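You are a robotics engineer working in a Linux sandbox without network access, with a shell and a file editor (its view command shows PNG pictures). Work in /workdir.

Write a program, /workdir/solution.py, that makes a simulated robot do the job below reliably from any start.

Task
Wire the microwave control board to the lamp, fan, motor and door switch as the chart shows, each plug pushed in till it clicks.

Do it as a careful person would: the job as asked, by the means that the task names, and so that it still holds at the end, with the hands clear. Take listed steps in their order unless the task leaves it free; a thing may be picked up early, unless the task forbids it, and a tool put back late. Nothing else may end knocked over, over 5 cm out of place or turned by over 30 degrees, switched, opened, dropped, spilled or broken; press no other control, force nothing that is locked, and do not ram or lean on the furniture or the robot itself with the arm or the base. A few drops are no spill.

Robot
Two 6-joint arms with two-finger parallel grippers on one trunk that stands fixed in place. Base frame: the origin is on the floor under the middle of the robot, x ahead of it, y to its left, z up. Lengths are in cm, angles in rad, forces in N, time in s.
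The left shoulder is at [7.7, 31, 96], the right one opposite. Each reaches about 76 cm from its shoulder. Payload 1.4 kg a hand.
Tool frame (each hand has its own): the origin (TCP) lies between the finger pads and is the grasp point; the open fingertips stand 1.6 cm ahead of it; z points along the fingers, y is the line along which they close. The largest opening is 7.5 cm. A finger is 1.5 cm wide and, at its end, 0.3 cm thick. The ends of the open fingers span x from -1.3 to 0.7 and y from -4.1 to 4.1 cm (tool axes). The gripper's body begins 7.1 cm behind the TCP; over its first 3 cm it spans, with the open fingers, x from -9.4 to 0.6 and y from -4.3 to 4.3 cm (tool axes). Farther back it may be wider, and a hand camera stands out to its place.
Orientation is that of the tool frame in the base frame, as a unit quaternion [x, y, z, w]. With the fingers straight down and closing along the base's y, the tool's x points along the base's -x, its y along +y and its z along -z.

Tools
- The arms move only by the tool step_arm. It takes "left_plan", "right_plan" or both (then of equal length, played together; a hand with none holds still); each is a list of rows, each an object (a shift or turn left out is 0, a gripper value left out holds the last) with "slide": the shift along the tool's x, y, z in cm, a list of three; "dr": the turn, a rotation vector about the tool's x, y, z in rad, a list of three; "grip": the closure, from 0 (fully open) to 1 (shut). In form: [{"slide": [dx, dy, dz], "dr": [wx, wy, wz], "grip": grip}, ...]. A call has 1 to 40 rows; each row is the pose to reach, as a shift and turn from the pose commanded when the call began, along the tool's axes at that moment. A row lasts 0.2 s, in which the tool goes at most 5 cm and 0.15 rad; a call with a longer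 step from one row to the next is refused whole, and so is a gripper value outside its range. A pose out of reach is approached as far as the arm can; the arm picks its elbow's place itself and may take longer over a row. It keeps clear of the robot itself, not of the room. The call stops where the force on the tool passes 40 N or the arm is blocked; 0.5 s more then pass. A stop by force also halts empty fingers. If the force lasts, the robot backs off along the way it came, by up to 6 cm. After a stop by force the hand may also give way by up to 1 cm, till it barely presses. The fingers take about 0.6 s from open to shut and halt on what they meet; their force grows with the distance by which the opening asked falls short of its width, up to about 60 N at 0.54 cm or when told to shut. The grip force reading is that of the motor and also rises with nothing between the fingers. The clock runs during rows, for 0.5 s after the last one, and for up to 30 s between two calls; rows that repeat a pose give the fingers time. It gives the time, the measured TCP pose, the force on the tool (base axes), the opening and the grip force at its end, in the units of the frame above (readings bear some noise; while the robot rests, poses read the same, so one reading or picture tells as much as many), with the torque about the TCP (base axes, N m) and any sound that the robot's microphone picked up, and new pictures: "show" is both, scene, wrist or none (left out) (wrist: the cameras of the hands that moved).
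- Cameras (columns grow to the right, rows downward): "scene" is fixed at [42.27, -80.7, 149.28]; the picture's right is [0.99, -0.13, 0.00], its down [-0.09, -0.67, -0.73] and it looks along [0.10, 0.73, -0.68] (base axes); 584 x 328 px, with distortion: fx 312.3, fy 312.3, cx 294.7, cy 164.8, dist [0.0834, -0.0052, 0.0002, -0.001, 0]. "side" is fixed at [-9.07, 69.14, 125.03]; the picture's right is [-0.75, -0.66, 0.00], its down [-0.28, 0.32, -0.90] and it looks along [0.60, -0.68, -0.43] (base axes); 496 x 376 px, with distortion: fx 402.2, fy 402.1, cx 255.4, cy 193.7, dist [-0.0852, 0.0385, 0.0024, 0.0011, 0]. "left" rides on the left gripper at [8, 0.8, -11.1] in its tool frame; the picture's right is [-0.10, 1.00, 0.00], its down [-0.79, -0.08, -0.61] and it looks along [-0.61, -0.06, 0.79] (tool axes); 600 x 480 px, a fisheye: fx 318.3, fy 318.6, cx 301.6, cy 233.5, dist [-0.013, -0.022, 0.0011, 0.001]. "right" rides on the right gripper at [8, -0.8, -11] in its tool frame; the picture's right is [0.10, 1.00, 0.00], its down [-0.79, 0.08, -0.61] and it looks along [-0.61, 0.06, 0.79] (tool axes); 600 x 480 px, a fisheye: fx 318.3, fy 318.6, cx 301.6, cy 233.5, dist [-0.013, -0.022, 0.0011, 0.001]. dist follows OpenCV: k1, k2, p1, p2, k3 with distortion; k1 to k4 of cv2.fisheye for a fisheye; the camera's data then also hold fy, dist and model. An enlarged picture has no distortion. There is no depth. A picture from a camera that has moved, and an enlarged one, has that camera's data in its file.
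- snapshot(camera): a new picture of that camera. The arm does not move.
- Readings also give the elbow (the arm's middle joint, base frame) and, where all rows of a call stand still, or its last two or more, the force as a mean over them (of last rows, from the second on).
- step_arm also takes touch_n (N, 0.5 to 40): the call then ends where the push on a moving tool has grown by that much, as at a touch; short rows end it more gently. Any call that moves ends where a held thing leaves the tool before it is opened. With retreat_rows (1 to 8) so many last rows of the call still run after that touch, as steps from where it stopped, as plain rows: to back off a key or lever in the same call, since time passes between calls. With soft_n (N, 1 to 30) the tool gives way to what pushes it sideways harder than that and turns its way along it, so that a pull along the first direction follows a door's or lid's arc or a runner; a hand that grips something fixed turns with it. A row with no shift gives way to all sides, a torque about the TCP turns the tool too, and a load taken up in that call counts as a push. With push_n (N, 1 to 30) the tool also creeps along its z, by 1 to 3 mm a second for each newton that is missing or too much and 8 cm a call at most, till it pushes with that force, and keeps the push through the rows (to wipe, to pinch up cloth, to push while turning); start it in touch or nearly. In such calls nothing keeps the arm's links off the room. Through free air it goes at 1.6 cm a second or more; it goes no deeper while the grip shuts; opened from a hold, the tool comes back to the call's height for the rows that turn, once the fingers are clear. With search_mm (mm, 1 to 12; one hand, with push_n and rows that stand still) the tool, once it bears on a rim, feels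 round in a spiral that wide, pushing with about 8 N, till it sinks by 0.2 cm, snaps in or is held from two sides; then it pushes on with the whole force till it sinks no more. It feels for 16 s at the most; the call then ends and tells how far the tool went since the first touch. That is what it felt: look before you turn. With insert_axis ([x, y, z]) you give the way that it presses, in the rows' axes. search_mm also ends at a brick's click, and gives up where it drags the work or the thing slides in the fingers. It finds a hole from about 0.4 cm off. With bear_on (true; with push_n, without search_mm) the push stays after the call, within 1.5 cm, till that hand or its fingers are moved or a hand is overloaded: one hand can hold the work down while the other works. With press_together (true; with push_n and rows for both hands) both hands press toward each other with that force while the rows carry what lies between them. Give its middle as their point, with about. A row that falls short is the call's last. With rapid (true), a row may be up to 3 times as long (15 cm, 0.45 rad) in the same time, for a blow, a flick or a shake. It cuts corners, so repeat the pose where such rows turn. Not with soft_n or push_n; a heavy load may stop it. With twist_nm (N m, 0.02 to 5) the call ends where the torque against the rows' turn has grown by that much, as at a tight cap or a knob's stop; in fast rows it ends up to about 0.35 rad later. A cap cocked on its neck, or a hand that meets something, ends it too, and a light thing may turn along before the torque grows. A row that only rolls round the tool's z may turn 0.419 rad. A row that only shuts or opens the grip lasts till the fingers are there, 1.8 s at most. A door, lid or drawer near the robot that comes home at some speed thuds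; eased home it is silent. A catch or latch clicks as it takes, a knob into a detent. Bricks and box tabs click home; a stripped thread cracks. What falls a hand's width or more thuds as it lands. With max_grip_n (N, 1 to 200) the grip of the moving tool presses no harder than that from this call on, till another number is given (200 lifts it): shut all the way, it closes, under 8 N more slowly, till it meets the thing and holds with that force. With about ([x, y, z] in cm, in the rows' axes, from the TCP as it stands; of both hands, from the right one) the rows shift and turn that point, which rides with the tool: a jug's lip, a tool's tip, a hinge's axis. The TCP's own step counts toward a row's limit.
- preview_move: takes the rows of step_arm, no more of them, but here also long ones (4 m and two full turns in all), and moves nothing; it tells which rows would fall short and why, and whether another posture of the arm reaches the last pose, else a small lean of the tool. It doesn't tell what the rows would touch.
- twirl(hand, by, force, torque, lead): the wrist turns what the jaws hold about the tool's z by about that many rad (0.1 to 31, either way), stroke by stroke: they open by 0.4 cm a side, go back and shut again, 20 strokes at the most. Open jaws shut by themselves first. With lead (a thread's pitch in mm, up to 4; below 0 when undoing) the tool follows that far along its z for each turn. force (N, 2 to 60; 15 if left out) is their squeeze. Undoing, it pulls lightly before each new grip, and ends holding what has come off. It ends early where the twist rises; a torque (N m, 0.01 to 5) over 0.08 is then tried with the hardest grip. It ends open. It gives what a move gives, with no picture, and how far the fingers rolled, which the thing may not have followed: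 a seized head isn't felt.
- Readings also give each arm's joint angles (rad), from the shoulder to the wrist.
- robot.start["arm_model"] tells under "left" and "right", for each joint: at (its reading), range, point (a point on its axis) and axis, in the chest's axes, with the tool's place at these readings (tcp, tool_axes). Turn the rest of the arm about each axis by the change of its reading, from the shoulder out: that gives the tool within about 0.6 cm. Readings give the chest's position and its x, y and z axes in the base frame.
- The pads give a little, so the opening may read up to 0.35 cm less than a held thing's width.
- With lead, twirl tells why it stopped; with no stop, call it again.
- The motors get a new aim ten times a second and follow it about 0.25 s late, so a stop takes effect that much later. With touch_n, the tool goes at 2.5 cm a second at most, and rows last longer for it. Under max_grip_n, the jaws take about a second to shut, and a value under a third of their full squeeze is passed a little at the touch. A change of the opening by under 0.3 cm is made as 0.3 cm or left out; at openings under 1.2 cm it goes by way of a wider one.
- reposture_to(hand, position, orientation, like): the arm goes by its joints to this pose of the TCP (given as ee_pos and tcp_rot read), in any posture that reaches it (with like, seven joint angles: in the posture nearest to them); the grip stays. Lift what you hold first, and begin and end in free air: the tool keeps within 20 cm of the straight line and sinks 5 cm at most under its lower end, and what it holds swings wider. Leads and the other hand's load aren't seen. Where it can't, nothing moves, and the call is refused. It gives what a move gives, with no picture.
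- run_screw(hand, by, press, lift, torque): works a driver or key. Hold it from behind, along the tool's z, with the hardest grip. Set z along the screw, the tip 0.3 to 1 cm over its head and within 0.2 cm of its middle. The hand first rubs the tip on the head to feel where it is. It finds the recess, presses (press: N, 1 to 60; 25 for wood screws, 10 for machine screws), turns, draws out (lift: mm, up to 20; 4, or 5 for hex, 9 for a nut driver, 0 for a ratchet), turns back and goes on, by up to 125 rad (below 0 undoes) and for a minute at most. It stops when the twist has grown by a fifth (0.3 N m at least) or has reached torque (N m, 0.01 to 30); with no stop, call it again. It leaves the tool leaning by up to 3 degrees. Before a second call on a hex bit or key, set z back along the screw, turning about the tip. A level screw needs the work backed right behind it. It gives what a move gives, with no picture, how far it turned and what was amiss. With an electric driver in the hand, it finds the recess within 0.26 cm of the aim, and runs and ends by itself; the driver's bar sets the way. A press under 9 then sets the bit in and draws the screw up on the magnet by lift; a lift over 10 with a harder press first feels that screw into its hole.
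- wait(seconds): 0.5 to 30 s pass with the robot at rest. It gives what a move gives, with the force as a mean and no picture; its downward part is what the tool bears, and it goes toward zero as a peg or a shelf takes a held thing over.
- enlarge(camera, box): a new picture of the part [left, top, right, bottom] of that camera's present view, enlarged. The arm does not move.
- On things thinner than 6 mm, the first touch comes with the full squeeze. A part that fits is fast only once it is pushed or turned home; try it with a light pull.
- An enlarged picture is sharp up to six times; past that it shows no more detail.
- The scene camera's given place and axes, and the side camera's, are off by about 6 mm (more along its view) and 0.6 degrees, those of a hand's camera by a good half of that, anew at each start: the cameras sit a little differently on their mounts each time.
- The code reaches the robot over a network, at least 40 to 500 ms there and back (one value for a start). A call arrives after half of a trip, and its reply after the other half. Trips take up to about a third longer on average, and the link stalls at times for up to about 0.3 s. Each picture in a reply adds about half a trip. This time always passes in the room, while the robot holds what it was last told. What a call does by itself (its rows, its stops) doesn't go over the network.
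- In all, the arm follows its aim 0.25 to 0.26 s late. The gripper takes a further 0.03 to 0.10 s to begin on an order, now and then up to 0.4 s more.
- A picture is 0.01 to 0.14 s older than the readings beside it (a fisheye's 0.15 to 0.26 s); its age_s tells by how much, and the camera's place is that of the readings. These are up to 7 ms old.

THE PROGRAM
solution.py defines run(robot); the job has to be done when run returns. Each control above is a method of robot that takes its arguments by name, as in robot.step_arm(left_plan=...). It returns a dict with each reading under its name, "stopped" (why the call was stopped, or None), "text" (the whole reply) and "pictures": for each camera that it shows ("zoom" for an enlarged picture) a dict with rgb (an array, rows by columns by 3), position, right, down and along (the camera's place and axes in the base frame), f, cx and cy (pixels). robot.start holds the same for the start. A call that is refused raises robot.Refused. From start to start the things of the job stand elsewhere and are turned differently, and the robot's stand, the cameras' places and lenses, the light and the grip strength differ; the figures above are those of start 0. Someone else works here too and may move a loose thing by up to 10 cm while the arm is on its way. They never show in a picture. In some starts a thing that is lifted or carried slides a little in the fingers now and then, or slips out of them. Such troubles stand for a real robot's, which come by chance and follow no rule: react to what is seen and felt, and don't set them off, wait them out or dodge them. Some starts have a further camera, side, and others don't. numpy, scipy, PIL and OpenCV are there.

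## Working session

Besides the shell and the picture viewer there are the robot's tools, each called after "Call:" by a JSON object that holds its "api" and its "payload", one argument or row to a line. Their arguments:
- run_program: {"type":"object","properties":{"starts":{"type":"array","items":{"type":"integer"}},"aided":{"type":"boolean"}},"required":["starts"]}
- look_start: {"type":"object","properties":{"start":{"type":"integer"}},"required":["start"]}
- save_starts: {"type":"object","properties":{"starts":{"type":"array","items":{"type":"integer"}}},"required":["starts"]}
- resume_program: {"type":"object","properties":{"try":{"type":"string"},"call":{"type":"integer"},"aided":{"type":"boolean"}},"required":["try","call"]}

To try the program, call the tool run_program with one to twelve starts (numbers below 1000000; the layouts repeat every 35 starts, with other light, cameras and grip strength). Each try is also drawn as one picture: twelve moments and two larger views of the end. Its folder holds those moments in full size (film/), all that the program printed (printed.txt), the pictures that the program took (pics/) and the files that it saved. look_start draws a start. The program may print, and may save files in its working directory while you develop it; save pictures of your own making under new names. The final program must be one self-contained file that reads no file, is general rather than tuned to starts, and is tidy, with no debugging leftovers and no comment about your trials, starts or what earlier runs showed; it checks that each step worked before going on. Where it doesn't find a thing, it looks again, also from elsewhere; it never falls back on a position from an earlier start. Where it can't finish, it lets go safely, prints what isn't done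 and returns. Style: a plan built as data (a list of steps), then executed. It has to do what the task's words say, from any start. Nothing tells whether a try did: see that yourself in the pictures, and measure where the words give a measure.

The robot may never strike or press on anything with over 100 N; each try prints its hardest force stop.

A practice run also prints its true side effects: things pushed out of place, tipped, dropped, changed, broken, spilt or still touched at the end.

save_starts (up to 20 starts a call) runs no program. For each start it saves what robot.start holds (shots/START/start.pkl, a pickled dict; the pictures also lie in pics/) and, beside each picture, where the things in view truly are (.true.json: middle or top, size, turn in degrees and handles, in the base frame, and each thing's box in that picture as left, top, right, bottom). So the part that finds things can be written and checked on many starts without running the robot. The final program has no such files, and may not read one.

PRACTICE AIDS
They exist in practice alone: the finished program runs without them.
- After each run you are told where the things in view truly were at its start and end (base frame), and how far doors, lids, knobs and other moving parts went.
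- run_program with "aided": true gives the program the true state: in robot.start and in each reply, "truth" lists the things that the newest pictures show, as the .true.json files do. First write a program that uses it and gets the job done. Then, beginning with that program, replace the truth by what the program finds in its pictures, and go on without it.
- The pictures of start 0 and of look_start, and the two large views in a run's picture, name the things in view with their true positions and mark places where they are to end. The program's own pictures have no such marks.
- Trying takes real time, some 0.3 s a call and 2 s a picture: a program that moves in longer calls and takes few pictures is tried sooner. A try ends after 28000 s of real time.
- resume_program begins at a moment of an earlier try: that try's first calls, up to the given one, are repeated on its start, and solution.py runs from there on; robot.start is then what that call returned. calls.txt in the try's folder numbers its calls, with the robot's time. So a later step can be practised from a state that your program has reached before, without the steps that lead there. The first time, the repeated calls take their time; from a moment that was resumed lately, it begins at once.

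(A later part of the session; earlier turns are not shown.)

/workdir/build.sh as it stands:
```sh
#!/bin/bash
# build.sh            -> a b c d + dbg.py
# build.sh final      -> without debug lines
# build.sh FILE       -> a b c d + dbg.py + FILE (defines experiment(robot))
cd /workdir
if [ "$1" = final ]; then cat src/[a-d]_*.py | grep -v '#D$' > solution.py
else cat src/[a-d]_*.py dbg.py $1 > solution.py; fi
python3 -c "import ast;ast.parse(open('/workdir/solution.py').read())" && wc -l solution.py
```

```bash
cd /workdir && mkdir -p old/v8 && cp src/*.py old/v8/ && ./build.sh final && python3 names.py | tail -2; grep -n "log(\|dbg\|truth\|#D\|open(\|pickle\|self.merit\|self.pitch\|nudges\|rig_merit" solution.py; awk 'length>125' solution.py | wc -l; sed -n 1,470p solution.py
```

```text
1686 solution.py
attrs undefined set()
long lines [] lines 1686
109:        tone = np.log(cv2.GaussianBlur(self.rgb.astype(np.float32), (0, 0), 0.7) + 12) @ OPPONENT.T
763:    def in_the_open(self, places):
801:            self.spots[colour], self.leads[colour] = spots[self.in_the_open(spots)], places[self.in_the_open(places)]
1
"""Wire the microwave control board: plug four two-ended harnesses into the test rig as the chart shows.

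Lengths are in cm and angles in rad. A pose is a 4 x 4 matrix. The frames of the rig and of a plug have
x along the way a plug goes in, y to the left and z up.
"""
import re
from itertools import combinations, product

import cv2
import numpy as np
from numpy.linalg import inv, norm
from scipy.sparse.csgraph import dijkstra, minimum_spanning_tree
from scipy.spatial import ConvexHull
from scipy.spatial.distance import cdist
from scipy.spatial.transform import Rotation

# ---------------------------------------------------------------- geometry


def rot(vector):
    return Rotation.from_rotvec(vector).as_matrix()


def rotvec(R):
    return Rotation.from_matrix(R).as_rotvec()


def pose(R=np.eye(3), p=(0, 0, 0)):
    T = np.eye(4)
    T[:3, :3], T[:3, 3] = R, p
    return T


def shift(x=0.0, y=0.0, z=0.0):
    return pose(p=(x, y, z))


def turn(x=0.0, y=0.0, z=0.0):
    return pose(rot([x, y, z]))


def twist(v):
    return pose(rot(v[3:]), v[:3])


def untwist(T):
    return np.r_[T[:3, 3], rotvec(T[:3, :3])]


def apply(T, points):
    return np.asarray(points) @ T[:3, :3].T + T[:3, 3]


def unit(v):
    return v / np.maximum(norm(v, axis=-1, keepdims=True), 1e-12)


def heading(T):
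    return np.arctan2(T[1, 0], T[0, 0])


def level(x, y, z, yaw=0.0):
    return pose(rot([0, 0, yaw]), (x, y, z))


def upright(T):
    return level(*T[:3, 3], heading(T))


def apart(A, B):
    return norm(A[:3, 3] - B[:3, 3])


def gap(points, others):
    """The least distance between two sets of points."""
    return cdist(np.reshape(points, (-1, 3)), np.reshape(others, (-1, 3))).min(initial=99)


def blend(A, B, t):
    """The pose at the share t of the straight way from A to B."""
    return pose(rot(rotvec(B[:3, :3] @ A[:3, :3].T) * t) @ A[:3, :3], A[:3, 3] + (B[:3, 3] - A[:3, 3]) * t)


# ---------------------------------------------------------------- pictures

# Paints as (lightness, hue in degrees, chroma) against the grey table, in log-opponent colour.
PAINTS = dict(table=(0, 0, 0), white=(0.25, 0, 0), label=(0.08, 0, 0), black=(-0.65, 0, 0), wood=(0, 68, 0.42),
              pcb=(-0.2, 172, 0.5), relay=(-0.1, -118, 0.5), yellow=(0, 84, 1.0), blue=(-0.18, -118, 0.64),
              red=(-0.3, 34, 0.88), green=(-0.24, 153, 0.44))
OPPONENT = np.array([[0.2, 0.2, 0.2], [0.71, -0.71, 0], [0.41, 0.41, -0.82]], np.float32)


def paint_tone(name):
    light, hue, chroma = PAINTS[name]
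    return np.array([light, chroma * np.cos(np.radians(hue)), chroma * np.sin(np.radians(hue))])


class View:
    """A picture with its lens. Its tone is given against the grey of the table."""

    def __init__(self, picture, grey=None):
        self.rgb = picture["rgb"]
        axes = np.array([picture["right"], picture["down"], picture["along"]]).T
        self.given = pose(Rotation.from_matrix(axes).as_matrix(), picture["position"])
        self.f = np.array([picture["f"], picture.get("fy", picture["f"])])
        self.c = np.array([picture["cx"], picture["cy"]])
        self.lens = [*picture["dist"][::-1], 1] if picture.get("model") == "fisheye" else None
        self.scale = max(1.0, self.f[0] / 640)
        tone = np.log(cv2.GaussianBlur(self.rgb.astype(np.float32), (0, 0), 0.7) + 12) @ OPPONENT.T
        self.size = np.array(tone.shape[1::-1])
        if grey is None:
            v, u = 5 * np.array(np.nonzero(((tone[..., 0] > 2.5) & (norm(tone[..., 1:], axis=2) < 0.25))[::5, ::5]))
            x, y, _ = on_plane(self.given, self.ray(np.c_[u, v]), TABLE).T
            bench = (np.abs(x - 50) < 18) & (np.abs(y) < 62)
            grey = np.median(tone[v, u][bench | (bench.sum() < 100)], axis=0)
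        self.grey, self.tone = grey, tone - grey

    def project(self, X):
        if self.lens is None:
            return X[..., :2] / np.maximum(X[..., 2:], 1e-3) * self.f + self.c
        r = np.maximum(np.hypot(X[..., 0], X[..., 1]), 1e-9)
        a = np.minimum(np.arctan2(r, X[..., 2]), 1.4)
        return X[..., :2] * (a * np.polyval(self.lens, a * a) / r)[..., None] * self.f + self.c

    def ray(self, uv):
        m = (np.asarray(uv, float) - self.c) / self.f
        if self.lens is not None:
            r = a = np.maximum(norm(m, axis=-1, keepdims=True), 1e-9)
            for _ in range(5):
                a = np.minimum(r / np.polyval(self.lens, a * a), 1.4)
            m = m * np.tan(a) / r
        return unit(np.concatenate([m, np.ones_like(m[..., :1])], axis=-1))

    def shows(self, uv, margin=3):
        inside = ((uv > margin) & (uv < self.size - 1 - margin)).all(axis=-1)
        return inside if self.lens is None else inside & (norm(uv - self.c, axis=-1) < 0.99 * self.f[0] - margin)

    def mask(self, paint, share=0.5):
        """The pixels that have a paint's hue and that share of its chroma."""
        _, hue, chroma = PAINTS[paint]
        a, b = self.tone[..., 1], self.tone[..., 2]
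        off = (np.degrees(np.arctan2(b, a)) - hue + 180) % 360 - 180
        return ((np.abs(off) < (10 if paint == "yellow" else 16)) & (np.hypot(a, b) > share * chroma)).astype(np.uint8)


def sample(image, uv):
    uv = uv.astype(np.float32)
    return cv2.remap(image, uv[..., 0], uv[..., 1], cv2.INTER_LINEAR, borderMode=cv2.BORDER_REPLICATE)


def block(xs, ys, zs, radius=0.0):
    """The corners of a box, with its edges rounded by the radius."""
    arc = np.radians([0, 30, 60, 90]) if radius else [0.0]
    ball = radius * np.array([(np.cos(a) * np.cos(b), np.sin(a) * np.cos(b), np.sin(b)) for a in arc for b in arc])
    middle, half = np.mean([xs, ys, zs], axis=1), np.ptp([xs, ys, zs], axis=1) / 2 - radius
    return np.concatenate([middle + (half + ball) * (x, y, z) for x in (-1, 1) for y in (-1, 1) for z in (-1, 1)])


def rod(*rings):
    """The corners of a twelve-sided rod along x, from rings (x, radius)."""
    return np.array([(x, r * np.cos(a), r * np.sin(a)) for x, r in rings for a in np.arange(12) * np.pi / 6])


def both(half):
    return -half, half


class Model:
    """A thing made of convex parts (paint, corners). A part with no paint only hides."""

    def __init__(self, parts, spacing):
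        self.tones = np.array([paint_tone(p) if p else [np.nan] * 3 for p, _ in parts] + [paint_tone("table")])
        planes, edges = [], []
        for paint, corners in parts:
            hull = ConvexHull(corners)
            planes.append(np.unique(hull.equations.round(6), axis=0))
            for i, neighbours in enumerate(hull.neighbors if paint else ()):
                for j in neighbours[neighbours > i]:
                    a, b = corners[np.intersect1d(hull.simplices[i], hull.simplices[j])]
                    if norm(a - b) > 0.14 and norm(hull.equations[i] - hull.equations[j]) > 1e-3:
                        count = int(np.clip(norm(a - b) / spacing, 2 + (norm(a - b) > 0.5), 17 / spacing))
                        for t in (np.arange(count) + 0.8) / (count + 0.6):
                            edges.append([*(a + t * (b - a)), *unit(b - a), *hull.equations[i], *hull.equations[j]])
        self.planes, self.first = np.concatenate(planes), np.cumsum([0] + [len(p) for p in planes[:-1]])
        self.points, self.along, self.face_a, self.face_b = np.split(np.array(edges), [3, 6, 10], axis=1)

    def cast(self, eye, rays):
        """The part that each ray meets first (-1 for none), and how far off."""
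        rate = rays @ self.planes[:, :3].T + 1e-12
        t = -(self.planes @ [*eye, 1]) / rate
        near = np.maximum.reduceat(np.where(rate < 0, t, -1e6), self.first, axis=1)
        far = np.minimum.reduceat(np.where(rate > 0, t, 1e6), self.first, axis=1)
        t = np.where((near <= far) & (near > 0), near, 1e6)
        return np.where(t.min(axis=1) < 1e6, t.argmin(axis=1), -1), t.min(axis=1)

    def distance(self, points):
        """How far points lie outside the thing, at least."""
        return np.maximum.reduceat(points @ self.planes[:, :3].T + self.planes[:, 3], self.first, axis=1).min(axis=1)

    def covers(self, T, X):
        """Which points in the camera's frame lie behind the thing, with the thing at T."""
        back = inv(T)
        return self.cast(back[:3, 3], unit(X @ back[:3, :3].T))[1] < norm(X, axis=1)

    def outline(self, T, hidden=None, view=None):
        """The edge points seen with the model at T in the camera: places, directions across, steps in tone."""
        eye = inv(T)[:, 3]
        rim = (self.face_a @ eye > 0) != (self.face_b @ eye > 0)
        if view is not None:
            rim &= view.shows(view.project(apply(T, self.points)))
        points, rays = self.points[rim], self.points[rim] - eye[:3]
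        across = unit(np.cross(self.along[rim], rays))
        (a, ta), (b, tb) = (self.cast(eye[:3], unit(rays + s * across)) for s in (0.001, -0.001))
        step = np.nan_to_num(self.tones[a] - self.tones[b])
        seen = (np.minimum(ta, tb) > norm(rays, axis=1) - 0.03) & (norm(step, axis=1) > 0.12)
        if hidden is not None:
            seen &= ~hidden(apply(T, points))
        return points[seen], across[seen], step[seen]


def find_edges(view, T, points, across, step, reach):
    """Look across each outline point for its step in tone. Gives the pixels, the normals and which were found."""
    uv = view.project(apply(T, points))
    t = unit(view.project(apply(T, points + 0.01 * np.cross(across, unit(points - inv(T)[:3, 3])))) - uv)
    n = np.c_[-t[:, 1], t[:, 0]]
    n *= np.sign(((view.project(apply(T, points + 0.01 * across)) - uv) * n).sum(axis=1))[:, None]
    span = int(round(6 * np.sqrt(view.scale)))
    way = np.arange(-int(2 * reach) - span, int(2 * reach) + span + 1) / 2
    line = uv[:, None] + n[:, None] * way[:, None]
    profile = sum(sample(view.tone, line + (k * view.scale * t)[:, None]) for k in (-1, 0, 1)) / 3
    profile = (profile * (step / (step ** 2).sum(axis=1)[:, None])[:, None]).sum(axis=2)
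    rise, way = profile[:, span:] - profile[:, :-span], (way[span:] + way[:-span]) / 2
    mid = rise[:, 1:-1]
    merit = np.minimum(mid, 0.6) * (1 - 0.5 * (way[1:-1] / (reach + span / 4)) ** 2)
    merit = np.where((mid >= rise[:, 2:]) & (mid > rise[:, :-2]), merit, 0)
    j, rows = merit.argmax(axis=1) + 1, np.arange(len(uv))
    a, b, c = rise[rows, j - 1], rise[rows, j], rise[rows, j + 1]
    offset = way[j] + np.clip(0.25 * (a - c) / np.minimum(a - 2 * b + c, -1e-6), -0.5, 0.5)
    return uv + n * offset[:, None], n, merit.max(axis=1) > 0.15


def fit(pairs, T, spread, hidden=None, prior=None, reaches=(7, 4, 3, 2)):
    """Refine a thing's pose T in the camera by its edges, from pairs of model and view. It is held near the prior
    by the spread of each of its six freedoms. Gives the pose and the share of the outline that is borne out."""
    prior, stiffness = T if prior is None else prior, 1 / np.square(spread)
    for reach in reaches:
        matches, total = [], 0
        for model, view in pairs:
            points, across, step = model.outline(T, hidden, view)
            if len(points):
                uv, n, found = find_edges(view, T, points, across, step, reach * view.scale)
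                matches.append((view, points[found], uv[found], n[found]))
                total += len(points)
        if total < 20:
            return T, 0.0

        def misses(T):
            return np.concatenate([((v.project(apply(T, P)) - uv) * n).sum(axis=1) / v.scale for v, P, uv, n in matches])

        for width in (0.5, 0.5, 0.3, 0.3):
            r = misses(T)
            J = np.array([misses(T @ twist(d)) - r for d in np.eye(6) * 1e-4]).T / 1e-4
            w = 4 / (1 + (r / (width * reach)) ** 2) ** 2
            T = T @ twist(-np.linalg.solve(J.T @ (J * w[:, None]) + np.diag(stiffness),
                                           J.T @ (w * r) + stiffness * untwist(inv(prior) @ T)))
    return T, (np.abs(misses(T)) < 1).sum() / total


def best_pose(model, view, poses, sway, hidden=None, blur=2.5):
    """Of the poses, each with the camera swayed by up to that angle, the one whose outline lies best on edges."""
    image = cv2.GaussianBlur(view.tone, (0, 0), blur)
    slopes = [cv2.Sobel(image, cv2.CV_32F, dx, 1 - dx, scale=blur / 3.2) for dx in (1, 0)]
    count = int(sway * view.f[0] / (1.3 * blur))
    angles = np.arange(-count, count + 1) * 1.3 * blur / view.f[0]
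    sways = Rotation.from_rotvec([(x, y, 0) for x in angles for y in angles]).as_matrix()
    ranked = []
    for T in poses:
        outline = model.outline(T, hidden)
        keep = np.flatnonzero(view.shows(view.project(apply(T, outline[0])), -10))
        if len(keep) < 20:
            ranked.append((0.0, T))
            continue
        points, across, step = (a[keep[::1 + len(keep) // 300]] for a in outline)
        X = apply(T, points)
        n = unit(view.project(apply(T, points + 0.01 * across)) - view.project(X))
        uv = view.project(np.einsum("kij,nj->kni", sways, X))
        step = step / (step ** 2).sum(axis=1)[:, None]
        rise = sum((sample(slopes[k], uv) * step).sum(axis=2) * n[:, k] for k in (0, 1))
        merit = (np.clip(rise, -0.3, 0.6) * view.shows(uv)).mean(axis=1)
        ranked.append((merit.max(), pose(sways[merit.argmax()]) @ T))
    return [T for _, T in sorted(ranked, key=lambda item: -item[0])]


# ---------------------------------------------------------------- the things

TABLE = 74.0                                       # height of the bench
FACE, HOLE = -5.72, 3.56                           # the sockets' fronts and the height of their holes, in the rig
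END = 23.5                                         # half the rig's length
SOCKETS = (20.5, 13.0, 5.7, 1.9, -1.9, -5.7, -13.0, -20.5)   # from left to right, as on the chart
SHOULDER, TIP = 0.8, 1.6                           # where a plug's body and its nose end, from its middle
LEAD = 37.0                                        # length of a harness between the middles of its plugs
COLOURS = ("yellow", "blue", "green", "red")


def rig_model(spacing):
    boxes = [("wood", both(5.74), both(END), (0.2, 2.0)), ("pcb", (-5.6, 4.0), both(8.47), (2.46, 2.62)),
             ("relay", (0.75, 3.47), (3.48, 6.78), (2.62, 5.0)),
             (None, (-1.5, 5.7), (9.5, 16.5), (2, 7.2)), (None, (0, 4), (18.8, 22.4), (2, 7.2)),
             (None, (-0.5, 5), (-15.6, -10.4), (2, 4)), (None, (0, 4), (-22, -19), (2, 3.6)),
             (None, (0.5, 4.2), (-6.8, 2.5), (2.6, 4.3))]
    for y in SOCKETS:
        boxes += [("white", (FACE, FACE + 1.7), (y - 1.19, y + 1.19), (2.62 if abs(y) < 8 else 2.0, 4.58)),
                  ("black", (FACE - 0.001, FACE), (y - 0.565, y + 0.565), (HOLE - 0.36, HOLE + 0.36)),
                  ("label", (-5.741, -5.74), (y - 1.695, y + 1.695), (0.53, 1.7))]
    return Model([(paint, block(*ranges)) for paint, *ranges in boxes], spacing)


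def plug_model(colour):
    return Model([(colour, block((-1.6, SHOULDER), both(0.745), both(0.655), 0.11)),
                  ("white", block((SHOULDER - 0.01, TIP - 0.03), both(0.505), both(0.302))),
                  ("black", rod((-1.59, 0.339), (-2.3, 0.339), (-2.35, 0.29))),
                  (None, rod((-2.34, 0.23), (-3.8, 0.3))),
                  *((colour, block((x - 0.046, x + 0.046), both(0.78), both(0.66))) for x in (-1.25, -0.95, -0.65))], 0.07)


RIG, RIG_CLOSE = rig_model(0.35), rig_model(0.1)
PLUGS = {colour: plug_model(colour) for colour in COLOURS}
PLUG_HULL = Model([("black", block((-1.7, SHOULDER + 0.05), both(0.83), both(0.72))),
                   ("black", block((-4, TIP), both(0.55), both(0.35)))], 1.0)


def on_plane(camera, rays, z):
    """Where rays of a camera meet the level plane at height z."""
    d = rays @ camera[:3, :3].T
    return camera[:3, 3] + d * ((z - camera[2, 3]) / np.minimum(d[..., 2:], -1e-3))


def thick_spots(view, camera, colour, z):
    """The places at height z where a patch of that colour is as thick as a plug, the thickest first."""
    mask = cv2.morphologyEx(view.mask(colour), cv2.MORPH_CLOSE, np.ones((3, 3), np.uint8))
    depth = cv2.GaussianBlur(cv2.distanceTransform(np.pad(mask, 1), cv2.DIST_L2, 5)[1:-1, 1:-1], (0, 0), view.scale)
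    v, u = np.nonzero((depth >= cv2.dilate(depth, np.ones((5, 5), np.uint8))) & (depth > 1.5))
    rays = view.ray(np.c_[u, v])
    places = on_plane(camera, rays, z)
    radii = depth[v, u] * norm(places - camera[:3, 3], axis=1) / view.f[0]
    if view.lens is None:
        radii *= rays[:, 2] ** 1.5
    spots = []
    for i in np.argsort(-radii):
        if 0.42 < radii[i] < 1.35 and all(norm(places[i] - p) > 1.5 for p in spots):
            spots.append(places[i])
    return spots


def thinned(points, cell):
    """The mean of the points in each cell of a grid."""
    group = np.unique(np.round(points / cell), axis=0, return_inverse=True)[1].ravel()
    return np.array([np.bincount(group, points[:, k]) for k in range(3)]).T / np.bincount(group)[:, None]


def trace(points, starts, bridge=4.0):
    """How far along a lead each of its points lies from the nearest start; inf where a gap wider than the bridge
    cuts it off from them."""
    if not len(points) or not len(starts):
        return np.full(len(points), np.inf)
    spans = cdist(points, points)
    linked = (spans < 1) | (minimum_spanning_tree(spans).toarray() > 0) & (spans < bridge)
    return dijkstra(spans * linked, directed=False, indices=cdist(starts, points).argmin(axis=1), min_only=True)


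def passes_under(points, others):
    """How often a lead is cut off from view by another."""
    tree = minimum_spanning_tree(cdist(points, points)).tocoo()
    return sum(0.33 < length < 1.2 and gap((points[i] + points[j]) / 2, others) < 0.2
               for i, j, length in zip(tree.row, tree.col, tree.data))


def thin_stretches(places):
    """From the places of a lead's pixels, level poses along its straight stretches, about a centimetre apart."""
    places, stretches = thinned(places, 0.08), []
    for seed in thinned(places, 1.0):
        near = places[norm(places - seed, axis=1) < 1.5]
        if len(near) > 12:
            sizes, axes = np.linalg.eigh(np.cov(near.T))
            if sizes[2] > 0.65 ** 2 and sizes[1] < 0.27 ** 2:
                stretches.append(level(*near.mean(axis=0), np.arctan2(axes[1, 2], axes[0, 2])))
    return stretches


def plug_marks(view, T, colour):
    """How well a plug at T in the camera has its colour on the body, a pale nose and a dark boot (0 to 1)."""
    model, eye = PLUGS[colour], inv(T)[:3, 3]
    grid = np.stack(np.meshgrid(np.arange(-2.15, 1.6, 0.1), (-0.2, 0, 0.2), (-0.15, 0.15)), axis=-1).reshape(-1, 3)
    box, _ = model.cast(eye, unit(grid - eye))
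    uv = view.project(apply(T, grid))[None]
    tone, painted = sample(view.tone, uv)[0], sample(view.mask(colour), uv)[0] > 0
    body = (box == 0) | (box > 3)
    if body.sum() < 4:
        return 0.0
    light = np.median(tone[body, 0]) - PAINTS[colour][0]
    pale = (norm(tone[:, 1:], axis=1) < 0.6 * PAINTS[colour][2]) & (tone[:, 0] > light - 0.1)
    parts = [painted[body], pale[box == 1], (tone[:, 0] < light - 0.3)[box == 2]]
    return np.mean([part.mean() for part in parts if len(part) > 3])


def plug_skin(view, T):
    """The fine pattern on the back of a plug at T in the camera, as a unit vector."""
    grid = np.stack(np.meshgrid(-1.6, np.arange(-0.6, 0.61, 0.025), np.arange(-0.3, 1.3, 0.025)), axis=-1)[:, 0]
    light = sample(view.tone, view.project(apply(T, grid)))[..., 0]
    return unit((cv2.GaussianBlur(light, (0, 0), 1) - cv2.GaussianBlur(light, (0, 0), 4)).ravel())


def find_plug(view, camera, colour, spot, hidden=None, yaws=np.arange(0, 6.28, 0.2618)):
    """Fit a plug that lies near a spot: flat, on its side or tilted by its lead. Gives its pose in the camera and
    the fit's merit."""
    model, best = PLUGS[colour], (None, 0.0)
    blur = 0.09 * view.f[0] / norm(spot - camera[:3, 3])
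    for tilts in ([(0, 0), (90, 0)], [(45, 0), (-45, 0), (0, 28), (90, 28), (0, -24), (90, -24)]):
        for roll, slope in np.radians(tilts):
            poses = [inv(camera) @ level(*spot, yaw) @ turn(y=slope) @ shift(0.4) @ turn(x=roll) for yaw in yaws]
            for T in best_pose(model, view, poses, 0.6 / norm(spot - camera[:3, 3]), hidden, max(blur, 1.2))[:3]:
                T, merit = fit([(model, view)], T, (1, 1, 1, 0.07, 0.07, 0.2), hidden, reaches=(6, 4, 3, 2, 2))
                merit *= min(1.0, 0.15 + plug_marks(view, T, colour))
                if merit > best[1]:
                    best = (T, merit)
        if best[1] > 0.9:
            break
    return best


def find_rig(view, camera, hidden):
    """Search a wide picture for the rig by its green board. Gives its pose in the camera and the fit's merit."""
    mask, best = view.mask("pcb"), (None, 0.0)
    for operation in (cv2.MORPH_CLOSE, cv2.MORPH_OPEN):
        mask = cv2.morphologyEx(mask, operation, np.ones((5, 5), np.uint8))
    _, labels, stats, _ = cv2.connectedComponentsWithStats(mask)
    for label in 1 + np.argsort(-stats[1:, cv2.CC_STAT_AREA])[:2]:
        v, u = np.nonzero(labels == label)
        x, y, _ = np.median(on_plane(camera, view.ray(np.c_[u, v]), TABLE + 2.6), axis=0)
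        poses = [inv(camera) @ level(x, y, TABLE + dz, yaw) @ shift(1)
                 for yaw in np.arange(-0.6, 0.61, 0.04) for dz in (-1, 1)]
        for T in best_pose(RIG, view, poses, 0.12, hidden, 3.0)[:3]:
            found = fit([(RIG, view)], T, (3, 3, 3, 0.2, 0.2, 0.2), hidden, reaches=(9, 7, 5, 4, 3, 2))
            best = max(best, found, key=lambda item: item[1])
        if best[1] > 0.55:
            break
    return best


def behind_gripper(mount, width):
    """A test for the points in a hand camera's frame that its own gripper hides."""
    eye = mount[:3, 3]

    def hidden(X):
        d = apply(mount, X) - eye
        d = np.where(np.abs(d) < 1e-6, 1e-6, d)
        t = (0.65 - eye[0]) / d[:, 0]
        out, z = np.abs(eye[1] + t * d[:, 1]) - width / 2, eye[2] + t * d[:, 2]
        hit = (t > 0) & (t < 1.1) & ((z < -3.3) & (out < 3.6) | (z < 1.8) & (out > -0.1) & (out < 1.1 - 0.4 * z))
        for side in (-1, 1):
            t = (side * (width / 2 - 0.1) - eye[1]) / d[:, 1]
            x, z = eye[0] + t * d[:, 0], eye[2] + t * d[:, 2]
            hit |= (t > 0) & (t < 1) & (z < 1.8) & (x < 0.8) & (x > z - 2.1)
        return hit

    return hidden


# ---------------------------------------------------------------- the arms
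```

Call:
{"api": "run_program", "payload": {
  "starts": [280,281,282,283,284,287,288,289,290,291,292,294]
}}

```text
start 280: the program ran to its end; ended at 626 s after 435 calls; force stops 0; side effects: none; picture: runs/050_start280/film.png
truly, at the start (base frame, cm): yellow harness lead middle [43.0, 30.6, 74.2]; yellow harness plug middle [53.7, 29.7, 74.6], turned -108.0 degrees; yellow harness plug middle [52.2, 25.2, 74.6], turned -108.0 degrees; blue harness lead middle [48.6, 43.8, 74.2]; blue harness plug middle [59.3, 43.0, 74.6], turned -108.0 degrees; blue harness plug middle [57.8, 38.4, 74.6], turned -108.0 degrees; red harness lead middle [58.8, -46.8, 74.2]; red harness plug middle [67.5, -40.5, 74.6], turned -67.0 degrees; red harness plug middle [69.4, -44.9, 74.6], turned -67.0 degrees; green harness lead middle [46.0, -31.3, 74.2]; green harness plug middle [56.8, -30.5, 74.6], turned -99.0 degrees; green harness plug middle [56.0, -35.3, 74.6], turned -99.0 degrees; test rig middle [51.8, -3.4, 77.6], turned -98.0 degrees
truly, at the end (base frame, cm): yellow harness lead middle [39.3, 9.4, 76.2]; yellow harness plug middle [45.7, -0.6, 77.6], turned -99.0 degrees; yellow harness plug middle [48.2, 17.8, 77.6], turned -96.0 degrees; blue harness lead middle [37.3, 5.4, 76.5]; blue harness plug middle [45.1, -4.4, 77.6], turned -99.0 degrees; blue harness plug middle [47.2, 10.4, 77.6], turned -98.0 degrees; red harness lead middle [35.9, -6.1, 76.4]; red harness plug middle [43.6, -15.4, 77.6], turned -98.0 degrees; red harness plug middle [46.2, 3.1, 77.6], turned -98.0 degrees; green harness lead middle [35.6, -13.5, 76.0]; green harness plug middle [42.5, -22.8, 77.6], turned -99.0 degrees; green harness plug middle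 [44.6, -8.2, 77.6], turned -98.0 degrees
done: all eight plugs are home

start 281: the program ran to its end; ended at 684 s after 433 calls; force stops 0; side effects: none; picture: runs/050_start281/film.png
truly, at the start (base frame, cm): yellow harness lead middle [55.6, 23.2, 74.2]; yellow harness plug middle [66.4, 23.0, 74.6], turned -104.0 degrees; yellow harness plug middle [65.2, 18.3, 74.6], turned -104.0 degrees; blue harness lead middle [52.6, 37.8, 74.2]; blue harness plug middle [62.3, 33.2, 74.6], turned -128.0 degrees; blue harness plug middle [59.3, 29.4, 74.6], turned -128.0 degrees; red harness lead middle [44.6, -52.0, 74.2]; red harness plug middle [51.8, -44.0, 74.6], turned -55.0 degrees; red harness plug middle [54.6, -47.9, 74.6], turned -55.0 degrees; green harness lead middle [51.7, -35.2, 74.2]; green harness plug middle [62.5, -35.5, 74.6], turned -105.0 degrees; green harness plug middle [61.3, -40.2, 74.6], turned -105.0 degrees
truly, at the end (base frame, cm): yellow harness lead middle [43.1, 4.7, 76.2]; yellow harness plug middle [49.2, -5.6, 77.6], turned -101.0 degrees; yellow harness plug middle [52.2, 12.7, 77.6], turned -98.0 degrees; blue harness lead middle [40.8, 0.6, 76.5]; blue harness plug middle [48.5, -9.3, 77.6], turned -102.0 degrees; blue harness plug middle [50.9, 5.3, 77.6], turned -96.0 degrees; red harness lead middle [40.1, -9.8, 76.6]; red harness plug middle [46.7, -20.3, 77.6], turned -101.0 degrees; red harness plug middle [49.8, -1.9, 77.6], turned -98.0 degrees; green harness lead middle [38.3, -19.0, 76.0]; green harness plug middle [45.5, -27.7, 77.6], turned -100.0 degrees; green harness plug middle [47.9, -13.1, 77.6], turned -99.0 degrees
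done: all eight plugs are home

start 282: the program ran to its end; ended at 489 s after 399 calls; force stops 0; side effects: none; picture: runs/050_start282/film.png
truly, at the start (base frame, cm): yellow harness lead middle [41.7, 29.4, 74.2]; yellow harness plug middle [52.2, 31.6, 74.6], turned -91.0 degrees; yellow harness plug middle [52.1, 26.8, 74.6], turned -91.0 degrees; blue harness lead middle [49.2, 40.8, 74.2]; blue harness plug middle [59.5, 37.9, 74.6], turned -119.0 degrees; blue harness plug middle [57.2, 33.7, 74.6], turned -119.0 degrees; red harness lead middle [47.9, -51.0, 74.2]; red harness plug middle [55.2, -43.1, 74.6], turned -56.0 degrees; red harness plug middle [57.9, -47.1, 74.6], turned -56.0 degrees; green harness lead middle [54.5, -32.5, 74.2]; green harness plug middle [64.6, -28.8, 74.6], turned -83.0 degrees; green harness plug middle [65.2, -33.6, 74.6], turned -83.0 degrees
truly, at the end (base frame, cm): yellow harness lead middle [42.0, 10.1, 76.2]; yellow harness plug middle [49.2, 0.7, 77.6], turned -93.0 degrees; yellow harness plug middle [50.0, 19.2, 77.6], turned -91.0 degrees; blue harness lead middle [40.3, 5.7, 76.5]; blue harness plug middle [49.1, -3.2, 77.6], turned -93.0 degrees; blue harness plug middle [49.7, 11.7, 77.6], turned -92.0 degrees; red harness lead middle [40.6, -4.8, 76.7]; red harness plug middle [48.6, -14.3, 77.6], turned -93.0 degrees; red harness plug middle [49.4, 4.4, 77.6], turned -92.0 degrees; green harness lead middle [40.2, -14.0, 75.8]; green harness plug middle [48.3, -21.8, 77.6], turned -93.0 degrees; green harness plug middle [48.9, -7.0, 77.6], turned -92.0 degrees
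done: all eight plugs are home

start 283: the program ran to its end; ended at 614 s after 434 calls; force stops 0; side effects: none; picture: runs/050_start283/film.png
truly, at the start (base frame, cm): yellow harness lead middle [49.2, 40.0, 74.2]; yellow harness plug middle [59.7, 37.3, 74.6], turned -117.0 degrees; yellow harness plug middle [57.5, 33.1, 74.6], turned -117.0 degrees; blue harness lead middle [55.0, 35.5, 74.4]; blue harness plug middle [65.2, 36.9, 74.6], turned -93.0 degrees; blue harness plug middle [65.0, 32.1, 74.6], turned -93.0 degrees; red harness lead middle [33.5, -26.2, 74.2]; red harness plug middle [43.9, -23.6, 74.6], turned -89.0 degrees; red harness plug middle [44.0, -28.4, 74.6], turned -89.0 degrees; green harness lead middle [44.5, -27.3, 74.3]; green harness plug middle [55.5, -28.7, 74.6], turned -122.0 degrees; green harness plug middle [52.9, -32.8, 74.6], turned -122.0 degrees
truly, at the end (base frame, cm): yellow harness lead middle [37.1, 14.7, 76.4]; yellow harness plug middle [45.1, 5.6, 77.6], turned -90.0 degrees; yellow harness plug middle [45.0, 24.1, 77.6], turned -89.0 degrees; blue harness lead middle [36.3, 10.9, 77.2]; blue harness plug middle [45.1, 1.8, 77.6], turned -90.0 degrees; blue harness plug middle [45.0, 16.6, 77.6], turned -89.0 degrees; red harness lead middle [37.2, -0.1, 76.2]; red harness plug middle [45.2, -9.3, 77.6], turned -91.0 degrees; red harness plug middle [45.1, 9.3, 77.6], turned -89.0 degrees; green harness lead middle [37.0, -9.0, 76.2]; green harness plug middle [45.3, -16.9, 77.6], turned -90.0 degrees; green harness plug middle [45.2, -2.1, 77.6], turned -89.0 degrees
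done: all eight plugs are home

start 284: the program ran to its end; ended at 2057 s after 1254 calls; force stops 0; side effects: none; picture: runs/050_start284/film.png
truly, at the start (base frame, cm): yellow harness lead middle [62.8, 18.6, 74.2]; yellow harness plug middle [71.9, 24.4, 74.6], turned -71.0 degrees; yellow harness plug middle [73.5, 19.8, 74.6], turned -71.0 degrees; blue harness lead middle [54.1, 32.2, 74.2]; blue harness plug middle [64.9, 32.7, 74.6], turned -101.0 degrees; blue harness plug middle [64.0, 27.9, 74.6], turned -101.0 degrees; red harness lead middle [53.5, -49.9, 74.2]; red harness plug middle [62.5, -44.1, 74.6], turned -70.0 degrees; red harness plug middle [64.2, -48.7, 74.6], turned -70.0 degrees; green harness lead middle [53.9, -38.0, 74.2]; green harness plug middle [62.4, -31.4, 74.6], turned -65.0 degrees; green harness plug middle [64.5, -35.7, 74.6], turned -65.0 degrees
truly, at the end (base frame, cm): yellow harness lead middle [35.5, 4.9, 77.4]; yellow harness plug middle [41.0, 15.4, 77.5], turned 111.0 degrees; yellow harness plug middle [46.3, -2.3, 77.6], turned 106.0 degrees; blue harness lead middle [36.8, -1.2, 75.8]; blue harness plug middle [47.3, -6.0, 77.6], turned -75.0 degrees; blue harness plug middle [43.1, 8.2, 77.6], turned -71.0 degrees; red harness lead middle [40.0, -10.4, 76.5]; red harness plug middle [50.4, -16.7, 77.6], turned -75.0 degrees; red harness plug middle [45.1, 1.2, 77.6], turned -69.0 degrees; green harness lead middle [42.4, -19.0, 75.8]; green harness plug middle [52.5, -23.8, 77.6], turned -75.0 degrees; green harness plug middle [48.4, -9.7, 77.6], turned -73.0 degrees
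setback (hoist): the lead isn't where it was
setback (hoist): the lead isn't where it was
setback (advance): the lead isn't where it was
setback (advance): the plug isn't where it was
step failed (connect): the yellow plug doesn't get home
setback (advance): the plug has slid in the fingers
step failed (connect): the yellow plug doesn't get home
done: all eight plugs are home

start 287: the program ran to its end; ended at 633 s after 486 calls; force stops 0; side effects: none; picture: runs/050_start287/film.png
truly, at the start (base frame, cm): yellow harness lead middle [58.2, 18.9, 74.2]; yellow harness plug middle [67.4, 24.5, 74.6], turned -72.0 degrees; yellow harness plug middle [68.9, 19.9, 74.6], turned -72.0 degrees; blue harness lead middle [58.8, 40.8, 74.2]; blue harness plug middle [67.7, 46.9, 74.6], turned -68.0 degrees; blue harness plug middle [69.5, 42.5, 74.6], turned -68.0 degrees; red harness lead middle [60.5, -40.1, 74.2]; red harness plug middle [71.0, -37.9, 74.6], turned -91.0 degrees; red harness plug middle [70.9, -42.7, 74.6], turned -91.0 degrees; green harness lead middle [45.7, -32.3, 74.2]; green harness plug middle [55.1, -27.0, 74.6], turned -73.0 degrees; green harness plug middle [56.5, -31.6, 74.6], turned -73.0 degrees
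truly, at the end (base frame, cm): yellow harness lead middle [36.3, 13.1, 76.4]; yellow harness plug middle [44.8, 4.8, 77.6], turned -86.0 degrees; yellow harness plug middle [43.2, 23.4, 77.6], turned -84.0 degrees; blue harness lead middle [35.3, 8.7, 76.5]; blue harness plug middle [45.1, 1.1, 77.6], turned -85.0 degrees; blue harness plug middle [43.9, 15.9, 77.6], turned -85.0 degrees; red harness lead middle [37.1, -1.6, 76.4]; red harness plug middle [46.1, -10.0, 77.6], turned -86.0 degrees; red harness plug middle [44.5, 8.6, 77.6], turned -85.0 degrees; green harness lead middle [37.7, -10.9, 75.8]; green harness plug middle [46.7, -17.5, 77.6], turned -86.0 degrees; green harness plug middle [45.5, -2.8, 77.6], turned -85.0 degrees
done: all eight plugs are home

start 288: the program ran to its end; ended at 510 s after 419 calls; force stops 0; side effects: none; picture: runs/050_start288/film.png
truly, at the start (base frame, cm): yellow harness lead middle [38.7, 30.0, 74.2]; yellow harness plug middle [48.8, 33.7, 74.6], turned -83.0 degrees; yellow harness plug middle [49.4, 28.9, 74.6], turned -83.0 degrees; blue harness lead middle [49.1, 46.8, 74.2]; blue harness plug middle [59.5, 44.4, 74.6], turned -116.0 degrees; blue harness plug middle [57.4, 40.0, 74.6], turned -116.0 degrees; red harness lead middle [44.7, -42.7, 74.2]; red harness plug middle [52.9, -35.7, 74.6], turned -63.0 degrees; red harness plug middle [55.1, -40.0, 74.6], turned -63.0 degrees; green harness lead middle [52.1, -31.9, 74.2]; green harness plug middle [62.1, -29.1, 74.6], turned -80.0 degrees; green harness plug middle [63.0, -33.9, 74.6], turned -80.0 degrees; test rig middle [50.8, 0.6, 77.6], turned -88.0 degrees; wiring chart middle [71.2, -2.5, 87.3], turned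 -91.0 degrees
truly, at the end (base frame, cm): yellow harness lead middle [36.3, 11.1, 76.3]; yellow harness plug middle [44.2, 2.3, 77.6], turned -88.0 degrees; yellow harness plug middle [43.5, 20.8, 77.6], turned -87.0 degrees; blue harness lead middle [34.9, 6.5, 76.5]; blue harness plug middle [44.4, -1.5, 77.6], turned -88.0 degrees; blue harness plug middle [43.8, 13.3, 77.6], turned -88.0 degrees; red harness lead middle [35.8, -5.1, 76.2]; red harness plug middle [44.8, -12.6, 77.6], turned -88.0 degrees; red harness plug middle [44.1, 6.0, 77.6], turned -86.0 degrees; green harness lead middle [36.6, -12.6, 76.1]; green harness plug middle [45.1, -20.1, 77.6], turned -89.0 degrees; green harness plug middle [44.4, -5.4, 77.6], turned -85.0 degrees
done: all eight plugs are home

start 289: the program ran to its end; ended at 500 s after 443 calls; force stops 0; side effects: none; picture: runs/050_start289/film.png
truly, at the start (base frame, cm): yellow harness lead middle [40.5, 20.6, 74.2]; yellow harness plug middle [50.5, 24.6, 74.6], turned -81.0 degrees; yellow harness plug middle [51.2, 19.8, 74.6], turned -81.0 degrees; blue harness lead middle [41.3, 32.9, 74.2]; blue harness plug middle [51.1, 37.3, 74.6], turned -79.0 degrees; blue harness plug middle [52.1, 32.6, 74.6], turned -79.0 degrees; red harness lead middle [42.6, -46.4, 74.2]; red harness plug middle [53.0, -49.2, 74.6], turned -118.0 degrees; red harness plug middle [50.8, -53.5, 74.6], turned -118.0 degrees; green harness lead middle [49.2, -40.8, 74.2]; green harness plug middle [60.0, -40.3, 74.6], turned -100.0 degrees; green harness plug middle [59.1, -45.0, 74.6], turned -100.0 degrees
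truly, at the end (base frame, cm): yellow harness lead middle [39.4, 5.0, 76.2]; yellow harness plug middle [45.6, -5.1, 77.6], turned -99.0 degrees; yellow harness plug middle [48.3, 13.2, 77.6], turned -97.0 degrees; blue harness lead middle [37.3, 0.9, 76.4]; blue harness plug middle [45.0, -8.9, 77.6], turned -99.0 degrees; blue harness plug middle [47.2, 5.8, 77.6], turned -98.0 degrees; red harness lead middle [35.8, -10.6, 76.4]; red harness plug middle [43.4, -19.9, 77.6], turned -99.0 degrees; red harness plug middle [46.2, -1.4, 77.6], turned -99.0 degrees; green harness lead middle [35.5, -18.1, 76.0]; green harness plug middle [42.3, -27.3, 77.6], turned -99.0 degrees; green harness plug middle [44.5, -12.7, 77.6], turned -98.0 degrees
done: all eight plugs are home

start 290: the program ran to its end; ended at 565 s after 429 calls; force stops 0; side effects: none; picture: runs/050_start290/film.png
truly, at the start (base frame, cm): yellow harness lead middle [50.7, 32.4, 74.2]; yellow harness plug middle [61.3, 33.5, 74.6], turned -97.0 degrees; yellow harness plug middle [60.8, 28.8, 74.6], turned -97.0 degrees; blue harness lead middle [39.1, 40.2, 74.2]; blue harness plug middle [47.9, 46.4, 74.6], turned -68.0 degrees; blue harness plug middle [49.7, 41.9, 74.6], turned -68.0 degrees; red harness lead middle [55.9, -32.0, 74.3]; red harness plug middle [67.1, -31.7, 74.6], turned -113.0 degrees; red harness plug middle [65.2, -36.1, 74.6], turned -113.0 degrees; green harness lead middle [50.0, -29.3, 74.2]; green harness plug middle [60.8, -29.1, 74.6], turned -102.0 degrees; green harness plug middle [59.8, -33.8, 74.6], turned -102.0 degrees
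truly, at the end (base frame, cm): yellow harness lead middle [37.9, 12.3, 76.3]; yellow harness plug middle [46.0, 3.8, 77.6], turned -87.0 degrees; yellow harness plug middle [45.0, 22.3, 77.6], turned -86.0 degrees; blue harness lead middle [36.6, 7.9, 76.5]; blue harness plug middle [46.2, 0.0, 77.6], turned -88.0 degrees; blue harness plug middle [45.4, 14.9, 77.6], turned -87.0 degrees; red harness lead middle [38.7, -2.2, 76.1]; red harness plug middle [46.9, -11.1, 77.6], turned -88.0 degrees; red harness plug middle [45.8, 7.5, 77.6], turned -84.0 degrees; green harness lead middle [38.4, -11.8, 75.8]; green harness plug middle [47.3, -18.5, 77.6], turned -88.0 degrees; green harness plug middle [46.5, -3.8, 77.6], turned -86.0 degrees
done: all eight plugs are home

start 291: the program ran to its end; ended at 541 s after 425 calls; force stops 0; side effects: none; picture: runs/050_start291/film.png
truly, at the start (base frame, cm): yellow harness lead middle [46.2, 32.1, 74.2]; yellow harness plug middle [56.6, 35.1, 74.6], turned -87.0 degrees; yellow harness plug middle [56.8, 30.3, 74.6], turned -87.0 degrees; blue harness lead middle [63.6, 41.9, 74.2]; blue harness plug middle [73.8, 45.3, 74.6], turned -84.0 degrees; blue harness plug middle [74.3, 40.6, 74.6], turned -84.0 degrees; red harness lead middle [54.4, -38.2, 74.2]; red harness plug middle [65.1, -36.8, 74.6], turned -96.0 degrees; red harness plug middle [64.6, -41.6, 74.6], turned -96.0 degrees; green harness lead middle [42.4, -24.5, 74.2]; green harness plug middle [53.0, -26.3, 74.6], turned -112.0 degrees; green harness plug middle [51.2, -30.7, 74.6], turned -112.0 degrees; test rig middle [52.8, 1.0, 77.6], turned -99.0 degrees
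truly, at the end (base frame, cm): yellow harness lead middle [40.4, 14.1, 76.4]; yellow harness plug middle [46.6, 3.9, 77.6], turned -99.0 degrees; yellow harness plug middle [49.5, 22.3, 77.6], turned -98.0 degrees; blue harness lead middle [38.2, 9.8, 76.6]; blue harness plug middle [46.1, 0.1, 77.6], turned -99.0 degrees; blue harness plug middle [48.3, 14.9, 77.6], turned -99.0 degrees; red harness lead middle [37.4, -0.6, 76.5]; red harness plug middle [44.4, -10.8, 77.6], turned -100.0 degrees; red harness plug middle [47.2, 7.6, 77.6], turned -98.0 degrees; green harness lead middle [36.0, -9.7, 76.0]; green harness plug middle [43.2, -18.2, 77.6], turned -99.0 degrees; green harness plug middle [45.5, -3.6, 77.6], turned -98.0 degrees
done: all eight plugs are home

start 292: the program ran to its end; ended at 524 s after 420 calls; force stops 0; side effects: none; picture: runs/050_start292/film.png
truly, at the start (base frame, cm): yellow harness lead middle [44.1, 32.2, 74.2]; yellow harness plug middle [51.8, 39.7, 74.6], turned -59.0 degrees; yellow harness plug middle [54.3, 35.6, 74.6], turned -59.0 degrees; blue harness lead middle [36.2, 43.2, 74.2]; blue harness plug middle [46.3, 46.7, 74.6], turned -84.0 degrees; blue harness plug middle [46.8, 41.9, 74.6], turned -84.0 degrees; red harness lead middle [40.2, -36.4, 74.2]; red harness plug middle [49.1, -30.5, 74.6], turned -70.0 degrees; red harness plug middle [50.8, -35.0, 74.6], turned -70.0 degrees; green harness lead middle [44.1, -20.9, 74.2]; green harness plug middle [54.8, -21.5, 74.6], turned -106.0 degrees; green harness plug middle [53.5, -26.1, 74.6], turned -106.0 degrees; test rig middle [53.4, 5.5, 77.6], turned -86.0 degrees
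truly, at the end (base frame, cm): yellow harness lead middle [38.6, 15.6, 76.4]; yellow harness plug middle [46.8, 7.0, 77.6], turned -87.0 degrees; yellow harness plug middle [45.6, 25.5, 77.6], turned -86.0 degrees; blue harness lead middle [37.3, 10.9, 76.5]; blue harness plug middle [47.0, 3.2, 77.6], turned -87.0 degrees; blue harness plug middle [46.0, 18.0, 77.6], turned -83.0 degrees; red harness lead middle [39.2, 0.9, 76.2]; red harness plug middle [47.7, -7.9, 77.6], turned -88.0 degrees; red harness plug middle [46.6, 10.7, 77.6], turned -86.0 degrees; green harness lead middle [39.4, -8.6, 75.8]; green harness plug middle [48.2, -15.4, 77.6], turned -88.0 degrees; green harness plug middle [47.3, -0.6, 77.6], turned -85.0 degrees
done: all eight plugs are home

start 294: the program ran to its end; ended at 648 s after 447 calls; force stops 0; side effects: none; picture: runs/050_start294/film.png
truly, at the start (base frame, cm): yellow harness lead middle [59.5, 20.9, 74.2]; yellow harness plug middle [68.6, 26.7, 74.6], turned -70.0 degrees; yellow harness plug middle [70.2, 22.2, 74.6], turned -70.0 degrees; blue harness lead middle [35.7, 45.9, 74.2]; blue harness plug middle [45.4, 41.4, 74.6], turned -128.0 degrees; blue harness plug middle [42.5, 37.6, 74.6], turned -128.0 degrees; red harness lead middle [41.2, -31.6, 74.4]; red harness plug middle [51.5, -28.6, 74.6], turned -87.0 degrees; red harness plug middle [51.8, -33.4, 74.6], turned -86.0 degrees; green harness lead middle [47.2, -27.8, 74.2]; green harness plug middle [57.5, -24.5, 74.6], turned -85.0 degrees; green harness plug middle [57.8, -29.3, 74.6], turned -85.0 degrees; test rig middle [54.8, 2.1, 77.7], turned -83.0 degrees
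truly, at the end (base frame, cm): yellow harness lead middle [38.4, 11.6, 76.5]; yellow harness plug middle [47.8, 3.3, 77.6], turned -83.0 degrees; yellow harness plug middle [45.5, 21.7, 77.6], turned -83.0 degrees; blue harness lead middle [38.8, 5.9, 76.0]; blue harness plug middle [48.2, -0.4, 77.6], turned -86.0 degrees; blue harness plug middle [46.4, 14.3, 77.6], turned -82.0 degrees; red harness lead middle [40.3, -3.6, 76.4]; red harness plug middle [49.6, -11.5, 77.6], turned -84.0 degrees; red harness plug middle [47.2, 6.9, 77.6], turned -79.0 degrees; green harness lead middle [41.2, -12.7, 75.8]; green harness plug middle [50.5, -19.0, 77.6], turned -84.0 degrees; green harness plug middle [48.7, -4.3, 77.6], turned -81.0 degrees
done: all eight plugs are home
```

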